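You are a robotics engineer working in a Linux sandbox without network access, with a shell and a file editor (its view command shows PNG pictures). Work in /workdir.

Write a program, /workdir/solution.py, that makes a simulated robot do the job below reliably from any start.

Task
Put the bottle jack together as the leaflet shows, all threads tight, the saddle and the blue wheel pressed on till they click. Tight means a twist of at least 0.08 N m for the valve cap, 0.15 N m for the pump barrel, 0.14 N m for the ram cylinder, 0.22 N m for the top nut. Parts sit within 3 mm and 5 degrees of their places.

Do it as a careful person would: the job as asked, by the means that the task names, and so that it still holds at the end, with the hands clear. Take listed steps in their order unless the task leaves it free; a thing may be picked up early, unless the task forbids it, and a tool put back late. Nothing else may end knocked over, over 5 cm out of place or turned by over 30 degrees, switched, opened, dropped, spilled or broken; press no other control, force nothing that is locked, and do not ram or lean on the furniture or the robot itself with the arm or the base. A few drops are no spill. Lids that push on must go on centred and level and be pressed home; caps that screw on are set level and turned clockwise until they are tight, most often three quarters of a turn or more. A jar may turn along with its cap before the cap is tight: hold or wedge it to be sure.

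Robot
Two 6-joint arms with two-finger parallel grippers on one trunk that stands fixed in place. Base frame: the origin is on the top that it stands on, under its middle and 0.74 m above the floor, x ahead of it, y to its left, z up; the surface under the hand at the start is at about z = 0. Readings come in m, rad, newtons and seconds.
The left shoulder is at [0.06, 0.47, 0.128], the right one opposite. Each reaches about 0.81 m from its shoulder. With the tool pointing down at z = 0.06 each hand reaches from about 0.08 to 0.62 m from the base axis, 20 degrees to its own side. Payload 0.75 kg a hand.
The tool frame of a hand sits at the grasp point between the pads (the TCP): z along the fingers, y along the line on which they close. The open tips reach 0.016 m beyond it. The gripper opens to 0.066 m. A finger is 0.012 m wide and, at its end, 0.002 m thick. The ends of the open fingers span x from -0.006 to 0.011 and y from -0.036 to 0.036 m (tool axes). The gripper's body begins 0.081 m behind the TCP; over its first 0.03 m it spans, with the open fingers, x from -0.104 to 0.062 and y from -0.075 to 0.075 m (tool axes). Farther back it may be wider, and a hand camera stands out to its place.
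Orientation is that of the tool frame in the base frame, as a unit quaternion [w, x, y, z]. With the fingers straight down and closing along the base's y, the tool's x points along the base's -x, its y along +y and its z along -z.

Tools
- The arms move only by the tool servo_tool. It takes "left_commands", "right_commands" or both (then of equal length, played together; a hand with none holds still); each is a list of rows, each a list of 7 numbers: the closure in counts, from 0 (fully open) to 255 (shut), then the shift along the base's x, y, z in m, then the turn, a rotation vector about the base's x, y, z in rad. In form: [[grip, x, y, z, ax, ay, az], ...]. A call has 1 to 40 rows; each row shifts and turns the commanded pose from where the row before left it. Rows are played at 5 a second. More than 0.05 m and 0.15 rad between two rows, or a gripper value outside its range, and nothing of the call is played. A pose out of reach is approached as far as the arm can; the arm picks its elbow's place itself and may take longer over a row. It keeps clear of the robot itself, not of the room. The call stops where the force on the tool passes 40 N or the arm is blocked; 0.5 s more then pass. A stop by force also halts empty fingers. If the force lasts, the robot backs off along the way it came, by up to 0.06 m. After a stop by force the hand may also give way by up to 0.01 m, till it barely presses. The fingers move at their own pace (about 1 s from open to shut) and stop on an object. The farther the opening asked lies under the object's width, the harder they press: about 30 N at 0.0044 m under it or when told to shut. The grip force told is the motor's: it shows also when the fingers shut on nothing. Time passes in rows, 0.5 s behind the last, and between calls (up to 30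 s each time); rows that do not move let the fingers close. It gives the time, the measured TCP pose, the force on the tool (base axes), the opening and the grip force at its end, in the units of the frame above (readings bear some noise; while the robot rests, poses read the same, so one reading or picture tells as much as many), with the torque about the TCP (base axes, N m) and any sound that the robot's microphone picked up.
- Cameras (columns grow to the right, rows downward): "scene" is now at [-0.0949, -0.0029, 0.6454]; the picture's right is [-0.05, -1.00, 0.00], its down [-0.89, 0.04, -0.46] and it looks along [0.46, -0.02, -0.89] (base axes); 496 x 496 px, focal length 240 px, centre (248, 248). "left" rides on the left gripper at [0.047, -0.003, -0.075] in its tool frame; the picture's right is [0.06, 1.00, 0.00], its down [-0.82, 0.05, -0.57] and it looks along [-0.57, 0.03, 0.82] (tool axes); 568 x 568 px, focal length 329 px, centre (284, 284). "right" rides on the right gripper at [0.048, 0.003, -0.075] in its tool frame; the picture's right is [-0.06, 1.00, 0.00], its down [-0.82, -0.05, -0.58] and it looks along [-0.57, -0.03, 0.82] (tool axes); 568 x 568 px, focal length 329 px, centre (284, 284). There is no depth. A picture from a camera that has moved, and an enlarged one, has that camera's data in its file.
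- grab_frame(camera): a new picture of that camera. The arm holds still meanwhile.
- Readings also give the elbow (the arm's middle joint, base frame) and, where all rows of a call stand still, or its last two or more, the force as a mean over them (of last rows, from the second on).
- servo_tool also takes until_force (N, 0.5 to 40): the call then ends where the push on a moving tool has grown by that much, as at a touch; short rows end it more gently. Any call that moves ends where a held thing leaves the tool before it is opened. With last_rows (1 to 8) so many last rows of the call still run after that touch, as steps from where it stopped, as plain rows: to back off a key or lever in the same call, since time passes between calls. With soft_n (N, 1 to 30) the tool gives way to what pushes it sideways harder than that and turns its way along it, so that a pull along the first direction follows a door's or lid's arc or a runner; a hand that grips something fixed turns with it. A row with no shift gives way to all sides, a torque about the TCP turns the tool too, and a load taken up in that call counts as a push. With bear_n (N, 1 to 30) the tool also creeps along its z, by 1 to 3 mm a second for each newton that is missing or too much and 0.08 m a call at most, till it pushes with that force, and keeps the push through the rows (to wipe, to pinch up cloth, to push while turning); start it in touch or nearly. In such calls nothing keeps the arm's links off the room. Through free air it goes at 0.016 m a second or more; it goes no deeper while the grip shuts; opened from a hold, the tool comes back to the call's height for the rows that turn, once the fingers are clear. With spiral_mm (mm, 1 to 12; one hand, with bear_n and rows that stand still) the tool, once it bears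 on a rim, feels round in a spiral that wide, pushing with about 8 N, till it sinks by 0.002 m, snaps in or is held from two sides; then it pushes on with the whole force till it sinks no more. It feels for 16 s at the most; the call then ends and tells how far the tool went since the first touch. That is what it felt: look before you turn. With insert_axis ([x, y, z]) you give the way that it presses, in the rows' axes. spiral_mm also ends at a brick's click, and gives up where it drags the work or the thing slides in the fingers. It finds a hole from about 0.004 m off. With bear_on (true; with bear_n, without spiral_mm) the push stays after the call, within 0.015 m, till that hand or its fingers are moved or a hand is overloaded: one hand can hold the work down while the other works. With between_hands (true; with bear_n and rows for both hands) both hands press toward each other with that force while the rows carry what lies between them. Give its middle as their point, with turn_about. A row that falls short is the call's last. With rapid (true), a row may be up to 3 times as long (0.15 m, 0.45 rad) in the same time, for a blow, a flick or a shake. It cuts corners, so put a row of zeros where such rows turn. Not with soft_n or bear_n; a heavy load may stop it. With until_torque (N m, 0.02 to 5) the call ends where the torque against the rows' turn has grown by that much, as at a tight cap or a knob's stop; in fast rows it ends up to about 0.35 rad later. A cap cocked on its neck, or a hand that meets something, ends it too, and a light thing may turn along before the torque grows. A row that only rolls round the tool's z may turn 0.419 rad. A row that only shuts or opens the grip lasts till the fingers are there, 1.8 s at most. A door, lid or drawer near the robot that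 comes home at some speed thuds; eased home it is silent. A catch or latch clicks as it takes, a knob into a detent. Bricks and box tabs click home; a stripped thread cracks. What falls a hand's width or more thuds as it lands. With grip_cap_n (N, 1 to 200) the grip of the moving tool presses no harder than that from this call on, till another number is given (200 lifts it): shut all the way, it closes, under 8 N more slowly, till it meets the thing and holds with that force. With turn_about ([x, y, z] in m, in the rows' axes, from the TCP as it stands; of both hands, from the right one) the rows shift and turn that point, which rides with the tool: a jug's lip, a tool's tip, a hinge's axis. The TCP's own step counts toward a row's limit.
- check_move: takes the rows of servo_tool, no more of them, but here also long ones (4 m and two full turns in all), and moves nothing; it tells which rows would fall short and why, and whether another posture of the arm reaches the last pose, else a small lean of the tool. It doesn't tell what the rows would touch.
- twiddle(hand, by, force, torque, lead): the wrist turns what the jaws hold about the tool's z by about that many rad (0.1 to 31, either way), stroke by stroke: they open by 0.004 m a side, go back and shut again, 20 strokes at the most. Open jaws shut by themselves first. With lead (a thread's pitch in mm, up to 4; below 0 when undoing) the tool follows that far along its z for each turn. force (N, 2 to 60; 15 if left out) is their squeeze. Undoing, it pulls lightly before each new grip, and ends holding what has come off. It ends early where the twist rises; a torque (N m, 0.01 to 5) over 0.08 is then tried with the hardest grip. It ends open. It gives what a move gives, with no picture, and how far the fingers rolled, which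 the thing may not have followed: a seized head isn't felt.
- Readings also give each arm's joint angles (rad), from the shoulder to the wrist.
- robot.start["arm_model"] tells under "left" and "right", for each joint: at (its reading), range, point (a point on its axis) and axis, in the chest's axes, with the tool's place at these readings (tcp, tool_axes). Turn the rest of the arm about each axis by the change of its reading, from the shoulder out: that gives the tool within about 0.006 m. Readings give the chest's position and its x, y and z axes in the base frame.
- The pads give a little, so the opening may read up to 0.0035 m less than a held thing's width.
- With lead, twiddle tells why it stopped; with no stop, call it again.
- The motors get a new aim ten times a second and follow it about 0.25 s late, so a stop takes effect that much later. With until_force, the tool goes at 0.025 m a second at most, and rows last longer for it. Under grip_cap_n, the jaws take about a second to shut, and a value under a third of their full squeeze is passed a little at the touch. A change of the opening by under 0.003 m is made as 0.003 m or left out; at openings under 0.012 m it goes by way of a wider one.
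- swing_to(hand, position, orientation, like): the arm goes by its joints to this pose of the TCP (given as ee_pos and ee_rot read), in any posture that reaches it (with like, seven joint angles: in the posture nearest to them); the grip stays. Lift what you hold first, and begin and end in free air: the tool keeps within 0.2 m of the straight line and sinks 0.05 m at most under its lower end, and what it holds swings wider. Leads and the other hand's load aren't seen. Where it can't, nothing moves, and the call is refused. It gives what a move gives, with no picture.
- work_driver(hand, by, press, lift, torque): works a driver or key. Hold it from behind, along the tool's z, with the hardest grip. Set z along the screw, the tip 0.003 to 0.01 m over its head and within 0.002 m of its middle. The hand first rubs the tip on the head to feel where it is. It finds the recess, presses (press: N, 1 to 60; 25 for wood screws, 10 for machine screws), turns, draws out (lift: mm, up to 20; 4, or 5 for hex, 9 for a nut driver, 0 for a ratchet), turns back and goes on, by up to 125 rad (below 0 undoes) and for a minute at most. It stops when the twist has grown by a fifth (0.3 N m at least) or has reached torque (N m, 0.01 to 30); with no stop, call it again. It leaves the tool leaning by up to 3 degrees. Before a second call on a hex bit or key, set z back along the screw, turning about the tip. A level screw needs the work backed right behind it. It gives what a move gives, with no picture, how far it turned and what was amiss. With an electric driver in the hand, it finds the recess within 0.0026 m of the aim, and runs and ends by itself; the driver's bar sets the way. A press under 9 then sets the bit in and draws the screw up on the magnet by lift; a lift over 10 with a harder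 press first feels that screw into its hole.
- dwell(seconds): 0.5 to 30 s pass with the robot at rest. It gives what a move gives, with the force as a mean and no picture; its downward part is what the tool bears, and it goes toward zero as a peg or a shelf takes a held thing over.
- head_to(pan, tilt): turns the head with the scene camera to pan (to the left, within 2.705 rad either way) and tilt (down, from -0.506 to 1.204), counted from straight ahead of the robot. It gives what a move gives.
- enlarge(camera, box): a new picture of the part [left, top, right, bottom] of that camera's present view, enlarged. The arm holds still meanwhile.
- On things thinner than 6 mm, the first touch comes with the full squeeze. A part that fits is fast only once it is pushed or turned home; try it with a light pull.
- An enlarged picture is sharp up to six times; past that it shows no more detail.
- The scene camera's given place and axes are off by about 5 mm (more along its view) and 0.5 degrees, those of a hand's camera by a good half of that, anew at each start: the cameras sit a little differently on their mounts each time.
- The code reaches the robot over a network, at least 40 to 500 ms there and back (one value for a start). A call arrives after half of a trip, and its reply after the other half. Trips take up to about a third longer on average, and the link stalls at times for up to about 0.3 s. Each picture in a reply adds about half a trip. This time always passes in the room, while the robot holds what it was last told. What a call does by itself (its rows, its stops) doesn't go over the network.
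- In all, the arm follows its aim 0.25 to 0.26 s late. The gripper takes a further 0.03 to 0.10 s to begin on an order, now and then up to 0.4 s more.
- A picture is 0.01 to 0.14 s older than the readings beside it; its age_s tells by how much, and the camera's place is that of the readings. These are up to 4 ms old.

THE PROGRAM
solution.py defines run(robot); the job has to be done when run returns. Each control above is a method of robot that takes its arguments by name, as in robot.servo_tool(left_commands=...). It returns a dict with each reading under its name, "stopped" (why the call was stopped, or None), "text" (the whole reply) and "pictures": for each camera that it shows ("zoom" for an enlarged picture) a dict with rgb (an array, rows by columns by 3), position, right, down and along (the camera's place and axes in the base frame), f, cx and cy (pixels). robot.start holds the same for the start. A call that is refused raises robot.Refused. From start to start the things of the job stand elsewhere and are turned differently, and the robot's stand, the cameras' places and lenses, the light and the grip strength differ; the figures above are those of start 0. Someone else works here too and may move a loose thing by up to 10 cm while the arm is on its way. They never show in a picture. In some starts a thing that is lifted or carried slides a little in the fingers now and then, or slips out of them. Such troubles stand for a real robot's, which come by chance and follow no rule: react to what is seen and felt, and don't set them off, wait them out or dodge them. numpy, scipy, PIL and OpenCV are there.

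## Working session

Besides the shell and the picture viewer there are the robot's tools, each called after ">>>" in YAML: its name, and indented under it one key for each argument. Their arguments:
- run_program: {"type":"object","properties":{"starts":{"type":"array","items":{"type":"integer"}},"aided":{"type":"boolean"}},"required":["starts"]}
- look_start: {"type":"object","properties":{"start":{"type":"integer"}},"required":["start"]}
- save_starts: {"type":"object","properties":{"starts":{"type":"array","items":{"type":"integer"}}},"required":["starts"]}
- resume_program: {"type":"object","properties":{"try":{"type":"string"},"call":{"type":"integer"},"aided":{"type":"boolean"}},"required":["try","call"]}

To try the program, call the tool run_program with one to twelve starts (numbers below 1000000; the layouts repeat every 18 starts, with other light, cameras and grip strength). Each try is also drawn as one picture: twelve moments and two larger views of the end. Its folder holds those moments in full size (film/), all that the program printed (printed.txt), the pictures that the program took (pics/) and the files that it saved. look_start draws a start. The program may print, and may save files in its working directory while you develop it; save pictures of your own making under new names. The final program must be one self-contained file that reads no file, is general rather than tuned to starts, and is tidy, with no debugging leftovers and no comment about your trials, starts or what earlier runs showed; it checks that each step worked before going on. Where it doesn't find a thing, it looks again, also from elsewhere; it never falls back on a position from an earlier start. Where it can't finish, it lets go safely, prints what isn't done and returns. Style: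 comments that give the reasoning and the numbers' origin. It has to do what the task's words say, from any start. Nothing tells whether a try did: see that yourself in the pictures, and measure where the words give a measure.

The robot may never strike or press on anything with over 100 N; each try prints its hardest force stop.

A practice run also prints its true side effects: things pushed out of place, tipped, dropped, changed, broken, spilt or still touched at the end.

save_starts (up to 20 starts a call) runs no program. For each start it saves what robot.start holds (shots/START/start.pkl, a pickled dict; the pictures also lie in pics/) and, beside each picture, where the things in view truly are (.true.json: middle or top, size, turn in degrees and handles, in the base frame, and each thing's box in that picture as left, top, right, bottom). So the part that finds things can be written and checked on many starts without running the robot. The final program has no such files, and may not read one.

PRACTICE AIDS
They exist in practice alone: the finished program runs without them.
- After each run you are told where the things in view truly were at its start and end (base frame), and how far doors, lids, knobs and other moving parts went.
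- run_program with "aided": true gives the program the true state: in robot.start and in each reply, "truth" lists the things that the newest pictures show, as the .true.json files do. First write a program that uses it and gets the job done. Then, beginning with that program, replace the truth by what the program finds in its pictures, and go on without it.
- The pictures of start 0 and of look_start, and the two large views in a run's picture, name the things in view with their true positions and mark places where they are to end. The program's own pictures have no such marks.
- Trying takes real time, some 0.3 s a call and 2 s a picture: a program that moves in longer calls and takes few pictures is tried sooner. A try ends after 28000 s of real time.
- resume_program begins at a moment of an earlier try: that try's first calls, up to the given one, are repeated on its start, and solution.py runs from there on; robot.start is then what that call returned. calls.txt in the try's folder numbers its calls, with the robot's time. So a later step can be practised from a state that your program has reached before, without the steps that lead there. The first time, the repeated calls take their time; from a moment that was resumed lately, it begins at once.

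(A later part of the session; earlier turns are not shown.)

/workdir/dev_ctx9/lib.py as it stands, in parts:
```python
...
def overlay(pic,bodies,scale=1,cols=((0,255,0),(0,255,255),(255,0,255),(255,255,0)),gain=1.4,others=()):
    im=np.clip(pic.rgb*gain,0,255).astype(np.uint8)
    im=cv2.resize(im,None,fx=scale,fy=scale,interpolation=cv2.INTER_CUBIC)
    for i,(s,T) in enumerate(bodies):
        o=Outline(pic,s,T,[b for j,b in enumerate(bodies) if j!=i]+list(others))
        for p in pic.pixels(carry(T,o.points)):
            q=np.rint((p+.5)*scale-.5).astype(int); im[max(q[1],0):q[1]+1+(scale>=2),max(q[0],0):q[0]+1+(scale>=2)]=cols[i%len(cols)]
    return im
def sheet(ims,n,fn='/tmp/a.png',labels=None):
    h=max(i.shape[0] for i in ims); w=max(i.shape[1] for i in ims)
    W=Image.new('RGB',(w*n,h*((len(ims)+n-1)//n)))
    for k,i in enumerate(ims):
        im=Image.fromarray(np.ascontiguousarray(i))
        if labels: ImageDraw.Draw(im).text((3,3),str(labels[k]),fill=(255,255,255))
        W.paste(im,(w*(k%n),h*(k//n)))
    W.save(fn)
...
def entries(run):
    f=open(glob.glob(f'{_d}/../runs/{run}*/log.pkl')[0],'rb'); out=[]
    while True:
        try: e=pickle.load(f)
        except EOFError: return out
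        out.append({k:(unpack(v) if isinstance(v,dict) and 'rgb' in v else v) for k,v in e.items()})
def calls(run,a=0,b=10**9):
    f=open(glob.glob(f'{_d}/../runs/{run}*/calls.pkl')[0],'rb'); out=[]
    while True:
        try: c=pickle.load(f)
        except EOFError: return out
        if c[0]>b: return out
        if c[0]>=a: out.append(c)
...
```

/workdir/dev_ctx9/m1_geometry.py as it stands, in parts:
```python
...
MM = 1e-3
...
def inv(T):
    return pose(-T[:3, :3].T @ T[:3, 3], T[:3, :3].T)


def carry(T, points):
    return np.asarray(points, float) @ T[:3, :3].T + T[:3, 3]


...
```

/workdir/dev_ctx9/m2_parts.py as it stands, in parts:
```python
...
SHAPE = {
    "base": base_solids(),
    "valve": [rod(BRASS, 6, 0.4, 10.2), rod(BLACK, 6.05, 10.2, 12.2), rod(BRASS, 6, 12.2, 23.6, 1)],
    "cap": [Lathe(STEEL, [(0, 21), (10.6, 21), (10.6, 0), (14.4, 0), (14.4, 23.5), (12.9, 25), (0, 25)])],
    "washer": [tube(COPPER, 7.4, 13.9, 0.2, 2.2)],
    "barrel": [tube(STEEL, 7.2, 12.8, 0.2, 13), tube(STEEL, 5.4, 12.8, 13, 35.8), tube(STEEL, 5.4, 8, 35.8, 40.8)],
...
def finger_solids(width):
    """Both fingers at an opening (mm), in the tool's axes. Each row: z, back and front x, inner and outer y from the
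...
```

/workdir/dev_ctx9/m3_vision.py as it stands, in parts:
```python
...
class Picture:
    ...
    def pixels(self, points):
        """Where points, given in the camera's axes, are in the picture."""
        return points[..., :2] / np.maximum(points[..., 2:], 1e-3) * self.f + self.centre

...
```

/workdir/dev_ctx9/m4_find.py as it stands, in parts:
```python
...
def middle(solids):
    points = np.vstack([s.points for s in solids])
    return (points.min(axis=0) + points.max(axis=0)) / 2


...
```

```bash
cd /workdir/dev; export OMP_NUM_THREADS=1; python3 v.py 044_start77 98,112,112r,128,128r,143 430; cat > /tmp/t.py <<'E'
from lib import *
for e in entries('044_start77'):
    if e['call'] in (98,112,128,143) and e.get('truth'):
        print(e['call'], e['text'][:30], [ (t.get('name'), t.get('middle') or t.get('top'), t.get('size')) for t in e['truth'] if 'valve' in str(t.get('name')) or 'base' in str(t.get('name'))])
for c in calls('044_start77',105,131):
    print(c[0], c[1], str(c[2])[:100], (c[3].get('left_width'), c[3].get('stopped')) if isinstance(c[3],dict) else c[3])
E
python3 - < /tmp/t.py
```

```text
98 refind valve 0.862 [-1.48  1.2 [('jack base', None, [0.174, 0.094, 0.102]), ('check valve', None, [0.012, 0.012, 0.024]), ('check valve', None, [0.012, 0.012, 0.024]), ('valve cap', None, [0.028, 0.028, 0.025]), ('valve cap', None, [0.028, 0.028, 0.025])]
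112 load valve 10.500 (np.float64( [('jack base', None, [0.174, 0.094, 0.102]), ('check valve', None, [0.012, 0.012, 0.024]), ('check valve', None, [0.012, 0.012, 0.024]), ('valve cap', None, [0.028, 0.028, 0.025]), ('valve cap', None, [0.028, 0.028, 0.025])]
112 base 0.708 [ 0.84 -0.84 -1.05  [('jack base', None, [0.174, 0.094, 0.102]), ('check valve', None, [0.012, 0.012, 0.024]), ('check valve', None, [0.012, 0.012, 0.024]), ('valve cap', None, [0.028, 0.028, 0.025]), ('valve cap', None, [0.028, 0.028, 0.025])]
128 load valve 10.500 (np.float64( [('jack base', None, [0.174, 0.094, 0.102]), ('check valve', None, [0.012, 0.012, 0.024]), ('check valve', None, [0.012, 0.012, 0.024]), ('valve cap', None, [0.028, 0.028, 0.025]), ('valve cap', None, [0.028, 0.028, 0.025])]
128 base 0.737 [ 1.22  1.14 -0.31  [('jack base', None, [0.174, 0.094, 0.102]), ('check valve', None, [0.012, 0.012, 0.024]), ('check valve', None, [0.012, 0.012, 0.024]), ('valve cap', None, [0.028, 0.028, 0.025]), ('valve cap', None, [0.028, 0.028, 0.025])]
143 stock [] [('jack base', None, [0.174, 0.094, 0.102]), ('check valve', None, [0.012, 0.012, 0.024]), ('check valve', None, [0.012, 0.012, 0.024]), ('valve cap', None, [0.028, 0.028, 0.025]), ('valve cap', None, [0.028, 0.028, 0.025])]
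105 servo_tool {'left_commands': [[144, -2.2842410652701428e-05, 0.0007770111129372648, 0.00012061644671096383, 0.0 (0.0289, None)
106 servo_tool {'left_commands': [[255, 0.0, 0.0, 0.0, 0.0, 0.0, 0.0]]} (0.0105, None)
107 servo_tool {'left_commands': [[255, 0.001411478749452466, -0.002943567681157222, 0.009111360121829892, -0.01039 (0.0105, None)
108 servo_tool {'left_commands': [[255, 0.0010520105992520845, -0.00108084203014297, 0.00806215318986836, -0.002042 (0.0105, None)
109 servo_tool {'left_commands': [[255, 0.00010422626287784342, -0.00013747791459423064, 0.013545949769753818, 0.00 (0.0105, None)
110 servo_tool {'left_commands': [[255, 0.0033074885298463585, -0.00769732540406548, 0.003810694685574073, -0.00154 (0.0105, None)
111 servo_tool {'left_commands': [[255, 0.0, 0.0, 0.0, 0.0, 0.0, 0.0], [255, 0.0, 0.0, 0.0, 0.0, 0.0, 0.0]]} (0.0105, None)
112 grab_frame {'camera': 'left'} (None, None)
113 servo_tool {'left_commands': [[255, 0.0006806717930437911, -1.0473225616973447e-05, 0.007602699954645381, -0.00 (0.0105, None)
114 servo_tool {'left_commands': [[255, 0.007048249554244351, 0.005266705142490891, 0.004587276379229288, -3.248058 (0.0105, None)
115 grab_frame {'camera': 'scene'} (None, None)
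116 enlarge {'camera': 'scene', 'box': [101, 157, 199, 255]} (None, None)
117 enlarge {'camera': 'scene', 'box': [199, 157, 297, 255]} (None, None)
118 enlarge {'camera': 'scene', 'box': [297, 157, 395, 255]} (None, None)
119 enlarge {'camera': 'scene', 'box': [52, 255, 150, 353]} (None, None)
120 enlarge {'camera': 'scene', 'box': [150, 255, 248, 353]} (None, None)
121 enlarge {'camera': 'scene', 'box': [248, 255, 346, 353]} (None, None)
122 enlarge {'camera': 'scene', 'box': [346, 255, 444, 353]} (None, None)
123 servo_tool {'left_commands': [[255, 0.005818283252336243, -0.00787268967032062, -2.694532808350525e-05, -0.0114 (0.0105, None)
124 servo_tool {'left_commands': [[255, 0.0, 0.0, 0.0, 0.0, 0.0, 0.0], [255, 0.0, 0.0, 0.0, 0.0, 0.0, 0.0]]} (0.0105, None)
125 grab_frame {'camera': 'left'} (None, None)
126 servo_tool {'left_commands': [[255, 0.0005573873379878247, -0.0009731166496927679, -0.002150156989592089, 0.000 (0.0105, None)
127 servo_tool {'left_commands': [[255, 0.0, 0.0, 0.0, 0.0, 0.0, 0.0], [255, 0.0, 0.0, 0.0, 0.0, 0.0, 0.0]]} (0.0105, None)
128 grab_frame {'camera': 'left'} (None, None)
129 servo_tool {'left_commands': [[255, -0.002634077911136845, -0.0025949503071307847, -0.004981440047651137, -0.00 (0.0105, None)
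130 servo_tool {'left_commands': [[255, 0.0017299273400493975, 0.0012837163429735288, 0.0018371993002852804, -0.014 (0.0, 'stopped in row 1 (left hand): the held thing left the tool; the commanded pose is now the measured one')
131 servo_tool {'left_commands': [[230, 0.0, 0.0, 0.0, 0.0, 0.0, 0.0]]} (0.0061, None)
```

View /tmp/a.png

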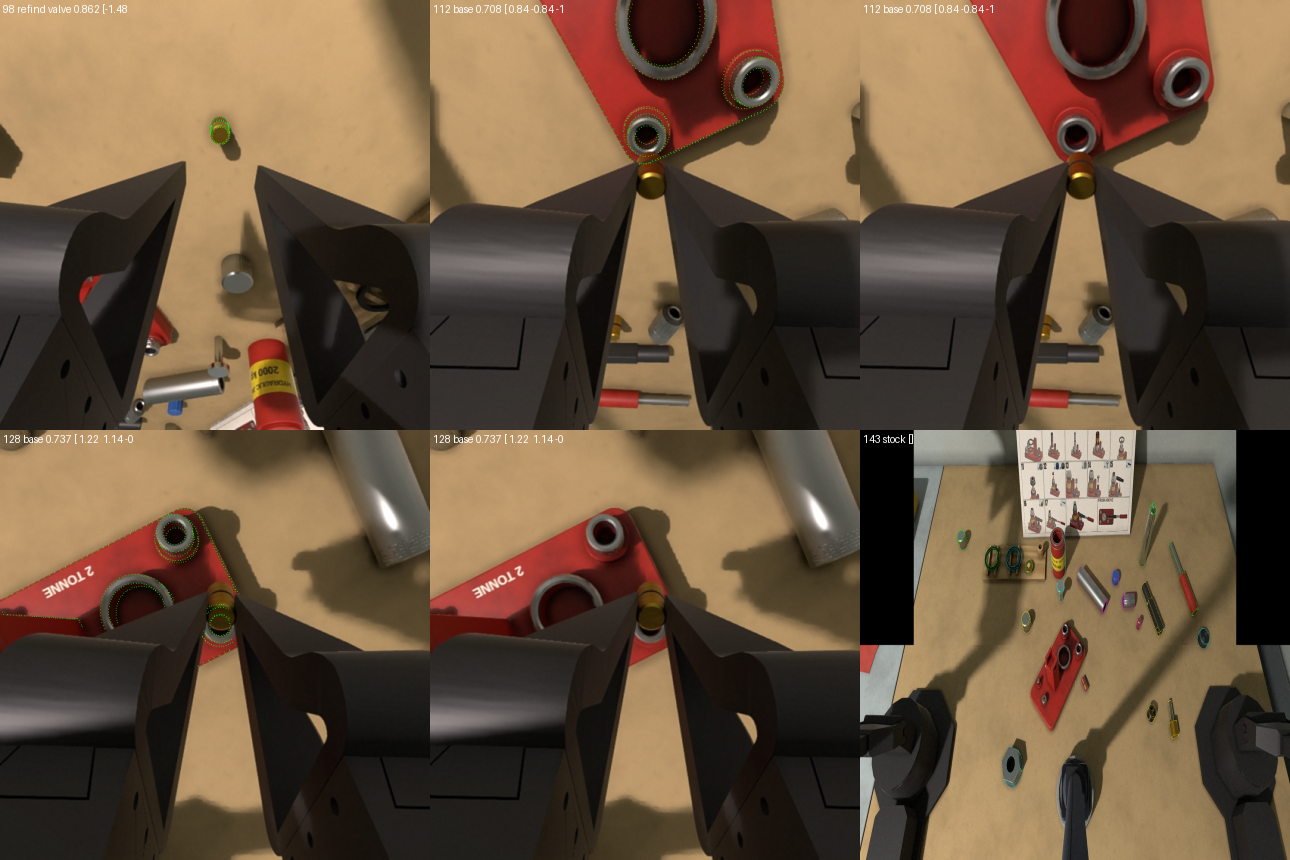

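```bash
cd /workdir/dev; export OMP_NUM_THREADS=1; cat > /tmp/t.py <<'E'
from lib import *
for e in entries('044_start77'):
    if e['call'] in (98,112,128,143) and e.get('truth') and e['text'][:4]!='base':
        print(e['call'], e['text'][:30], [ {k:v for k,v in t.items() if k not in('box',)} for t in e['truth'] if 'check valve' in str(t.get('name')) or 'base' in str(t.get('name'))])
E
python3 - < /tmp/t.py; cat /workdir/runs/044_start77/calls.txt | sed -n 104,113p | cut -c1-200; cat t_why.py
```

```text
98 refind valve 0.862 [-1.48  1.2 [{'name': 'jack base', 'centre': [0.189, 0.052, 0.051], 'size': [0.174, 0.094, 0.102], 'yaw': 141.0, 'tilt': 0, 'foot_top_z': [0.0, 0.102]}, {'name': 'check valve', 'centre': [0.28, -0.22, 0.012], 'size': [0.012, 0.012, 0.024], 'yaw': -93.0, 'tilt': 0, 'foot_top_z': [0.0, 0.024]}, {'name': 'check valve', 'centre': [0.199, 0.271, 0.012], 'size': [0.012, 0.012, 0.024], 'yaw': -101.0, 'tilt': 0, 'foot_top_z': [0.0, 0.024]}]
112 load valve 10.500 (np.float64( [{'name': 'jack base', 'centre': [0.189, 0.052, 0.051], 'size': [0.174, 0.094, 0.102], 'yaw': 141.0, 'tilt': 0, 'foot_top_z': [0.0, 0.102]}, {'name': 'check valve', 'centre': [0.28, -0.22, 0.012], 'size': [0.012, 0.012, 0.024], 'yaw': -93.0, 'tilt': 0, 'foot_top_z': [0.0, 0.024]}, {'name': 'check valve', 'centre': [0.226, -0.016, 0.067], 'size': [0.012, 0.012, 0.024], 'yaw': -110.0, 'tilt': 1, 'foot_top_z': [0.055, 0.079]}]
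128 load valve 10.500 (np.float64( [{'name': 'jack base', 'centre': [0.189, 0.052, 0.051], 'size': [0.174, 0.094, 0.102], 'yaw': 141.0, 'tilt': 0, 'foot_top_z': [0.0, 0.102]}, {'name': 'check valve', 'centre': [0.28, -0.22, 0.012], 'size': [0.012, 0.012, 0.024], 'yaw': -93.0, 'tilt': 0, 'foot_top_z': [0.0, 0.024]}, {'name': 'check valve', 'centre': [0.229, -0.008, 0.069], 'size': [0.012, 0.012, 0.024], 'yaw': 156.0, 'tilt': 31, 'foot_top_z': [0.055, 0.084]}]
143 stock [] [{'name': 'jack base', 'centre': [0.189, 0.052, 0.051], 'size': [0.174, 0.094, 0.102], 'yaw': 141.0, 'tilt': 0, 'foot_top_z': [0.0, 0.102]}, {'name': 'check valve', 'centre': [0.28, -0.22, 0.012], 'size': [0.012, 0.012, 0.024], 'yaw': -93.0, 'tilt': 0, 'foot_top_z': [0.0, 0.024]}, {'name': 'check valve', 'centre': [0.172, -0.031, 0.006], 'size': [0.012, 0.012, 0.024], 'yaw': 125.0, 'tilt': 90, 'foot_top_z': [0.0, 0.012]}]
104 221.9 s servo_tool
105 222.7 s servo_tool
106 223.7 s servo_tool
107 224.5 s servo_tool
108 225.3 s servo_tool
109 226.3 s servo_tool
110 230.1 s servo_tool
111 231.1 s servo_tool
112 231.2 s grab_frame
113 232.6 s servo_tool
from t_site import *
def why(lay,n,arms=('left','right'),leans=None):
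    d=[d for d in glob.glob('../runs/040_*') if int(d[-2:])%18==lay][0]; b=bench_of(d); seat=STEPS[n]
    base=Thing('base',b.base.T); base.fitted=[s for e in STEPS[:n] for s in e.solids]
    rooms=rooms_of(b,[t.body for t in [base,*b.fixtures]]); site=seat_site(rooms,seat,base)
    print('==',lay,seat.kind,site.T[:3,3],[ (r.centre[:2]) for r in b.loose if r.kind==seat.kind])
    for side in arms:
        a=b.arms[side]; out=[]
        for h,x in ways_to_hold(seat.kind,site.T):
            if x>0 or h[2]<0: continue
            tools=[site.T@hold_on(*h,r) for r in rolls(seat.kind,seat)]
            S=[(site.strain(a,T),T) for T in tools]; ok=[(c,w,T) for (c,w),T in S if c<np.inf]
            if ok:
                c,w,T=min(ok,key=lambda o:o[0]); 
                s='%d:n%d %.1f b%.1f q%.1f best %.1f'%(round(h[1]/DEG),len(ok),c,site.blindness(a,T),site.squeeze(a,w),site.best(a,h)[0])
                if seat.kind in RINGS: s+=' rack '+'/'.join('%.1f'%Site(rooms,r.kind,r.T).best(a,h)[0] for r in b.loose if r.kind==seat.kind)
                out.append(s)
        print(' ',side,' | '.join(out))
if __name__=='__main__':
    why(17,4,['left']); why(4,4,['left']); why(5,5); why(6,6,['left']); why(6,17); why(15,17)
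```

```bash
cd /workdir/dev; export OMP_NUM_THREADS=1; cat > /tmp/t.py <<'E'
from lib import *
ims=[];lab=[]
for run,call in (('044_start77',112),('044_start85',179)):
  for e in entries(run):
    if e['call']==call and e['text'][:4]=='load':
        pic=e['pic']; oth=[(finger_solids(round(e['width']/MM)),inv(e['mount']))]
        print(e['text']); print([ {k:v for k,v in t.items() if k not in('box',)} for t in e['truth'] if 'check valve' in t['name']])
        print('believed centre', carry(pic.T@inv(e['mount'])@e['held'],[0,0,.012]))
        c=pic.pixels(carry(inv(e['mount'])@e['held'],[0,0,.012])).astype(int)
        for T in (None,e['held'],e['seen']):
            im=overlay(pic,[] if T is None else [(SHAPE['valve'],inv(e['mount'])@T)],scale=4,others=oth)
            ims.append(im[4*(c[1]-50):4*(c[1]+50),4*(c[0]-50):4*(c[0]+50)]); lab.append(run)
sheet(ims,3,labels=lab)
E
python3 - < /tmp/t.py
```

```text
load valve 10.500 (np.float64(0.4), array([-0.33,  0.08, -0.16, -0.01, -0.01,  0.  ])) (np.float64(0.71), array([  0.11,   0.99,  -0.5 ,  -0.36, -30.93,  -0.11]))
[{'name': 'check valve', 'centre': [0.28, -0.22, 0.012], 'size': [0.012, 0.012, 0.024], 'yaw': -93.0, 'tilt': 0, 'foot_top_z': [0.0, 0.024]}, {'name': 'check valve', 'centre': [0.226, -0.016, 0.067], 'size': [0.012, 0.012, 0.024], 'yaw': -110.0, 'tilt': 1, 'foot_top_z': [0.055, 0.079]}]
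believed centre [ 0.22 -0.01  0.07]
load valve 10.600 (np.float64(0.5), array([-0.05,  0.47, -0.08, -0.05,  0.03, -0.  ])) (np.float64(0.73), array([  0.88,   0.81,   0.28,  -0.16, -31.55,  -0.06]))
[{'name': 'check valve', 'centre': [0.308, 0.185, 0.03], 'size': [0.012, 0.012, 0.024], 'yaw': -9.0, 'tilt': 0, 'foot_top_z': [0.018, 0.042]}, {'name': 'check valve', 'centre': [0.259, 0.155, 0.072], 'size': [0.012, 0.012, 0.024], 'yaw': 51.0, 'tilt': 1, 'foot_top_z': [0.06, 0.084]}]
believed centre [0.26 0.15 0.07]
```

View /tmp/a.png

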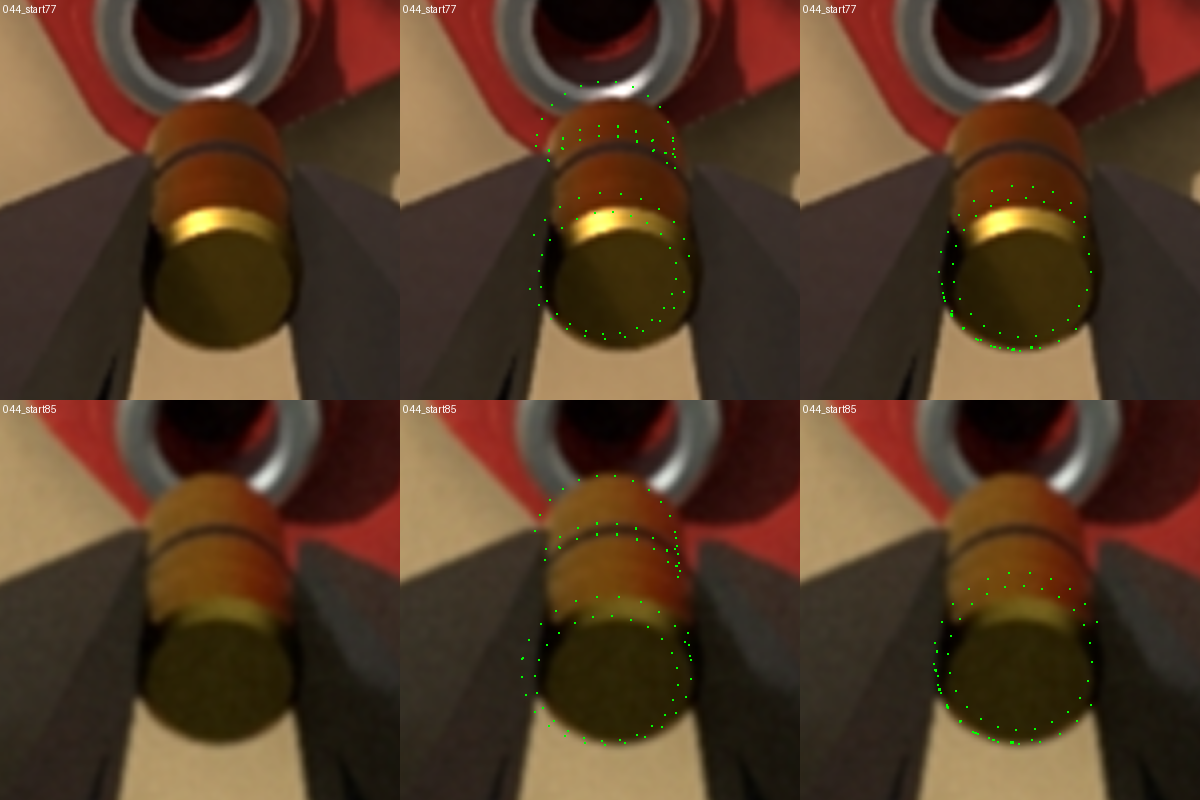

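```bash
cd /workdir/dev; export OMP_NUM_THREADS=1; cat > /tmp/t.py <<'E'
from lib import *
NAME={'valve':'check valve','cap':'valve cap'}
out=[]
for d in sorted(glob.glob('../runs/04[0-4]_*')):
    run=os.path.basename(d)
    try: E=entries(run)
    except Exception as x: print(run,x); continue
    for e in E:
        if e['text'][:4]=='load' and 'pic' in e and e.get('truth'):
            pic=e['pic']; W=pic.T@inv(e['mount'])
            c=carry(W@e['seen'],middle(SHAPE[e['kind']]))
            t=min(e['truth'],key=lambda t:np.linalg.norm(np.array(t['centre'])-c) if 'centre' in t else 9)
            out.append(dict(run=run,call=e['call'],kind=e['kind'],held=e['held'],seen=e['seen'],mount=e['mount'],width=e['width'],T=pic.T,raw=dict(rgb=pic.raw,f=pic.f,centre=pic.centre,T=pic.T,read=None),truth=t,text=e['text']))
pickle.dump(out,open('/tmp/loads.pkl','wb'))
print(len(out)); print(collections.Counter((o['kind'],o['truth']['name']) for o in out))
E
time python3 - < /tmp/t.py
```

```text
935
Counter({('cylinder', 'ram cylinder'): 131, ('cap', 'valve cap'): 114, ('valve', 'check valve'): 112, ('seal', 'tank seal'): 78, ('barrel', 'pump barrel'): 76, ('washer', 'copper washer'): 73, ('ram', 'jack ram'): 53, ('tank', 'oil tank'): 53, ('handle', 'jack handle'): 52, ('plunger', 'pump plunger'): 32, ('spring', 'return spring'): 27, ('wheel', 'pump barrel'): 26, ('pin', 'pivot pin'): 26, ('lever', 'pump lever'): 24, ('nut', 'top nut'): 23, ('saddle', 'top nut'): 16, ('saddle', 'jack saddle'): 6, ('nut', 'tank seal'): 4, ('cylinder', 'return spring'): 2, ('wheel', 'valve cap'): 2, ('wheel', 'release wheel'): 2, ('wheel', 'pivot pin'): 1, ('wheel', 'jack handle'): 1, ('cylinder', 'jack ram'): 1})
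real	0m11.943s
user	0m8.201s
sys	0m3.289s
```

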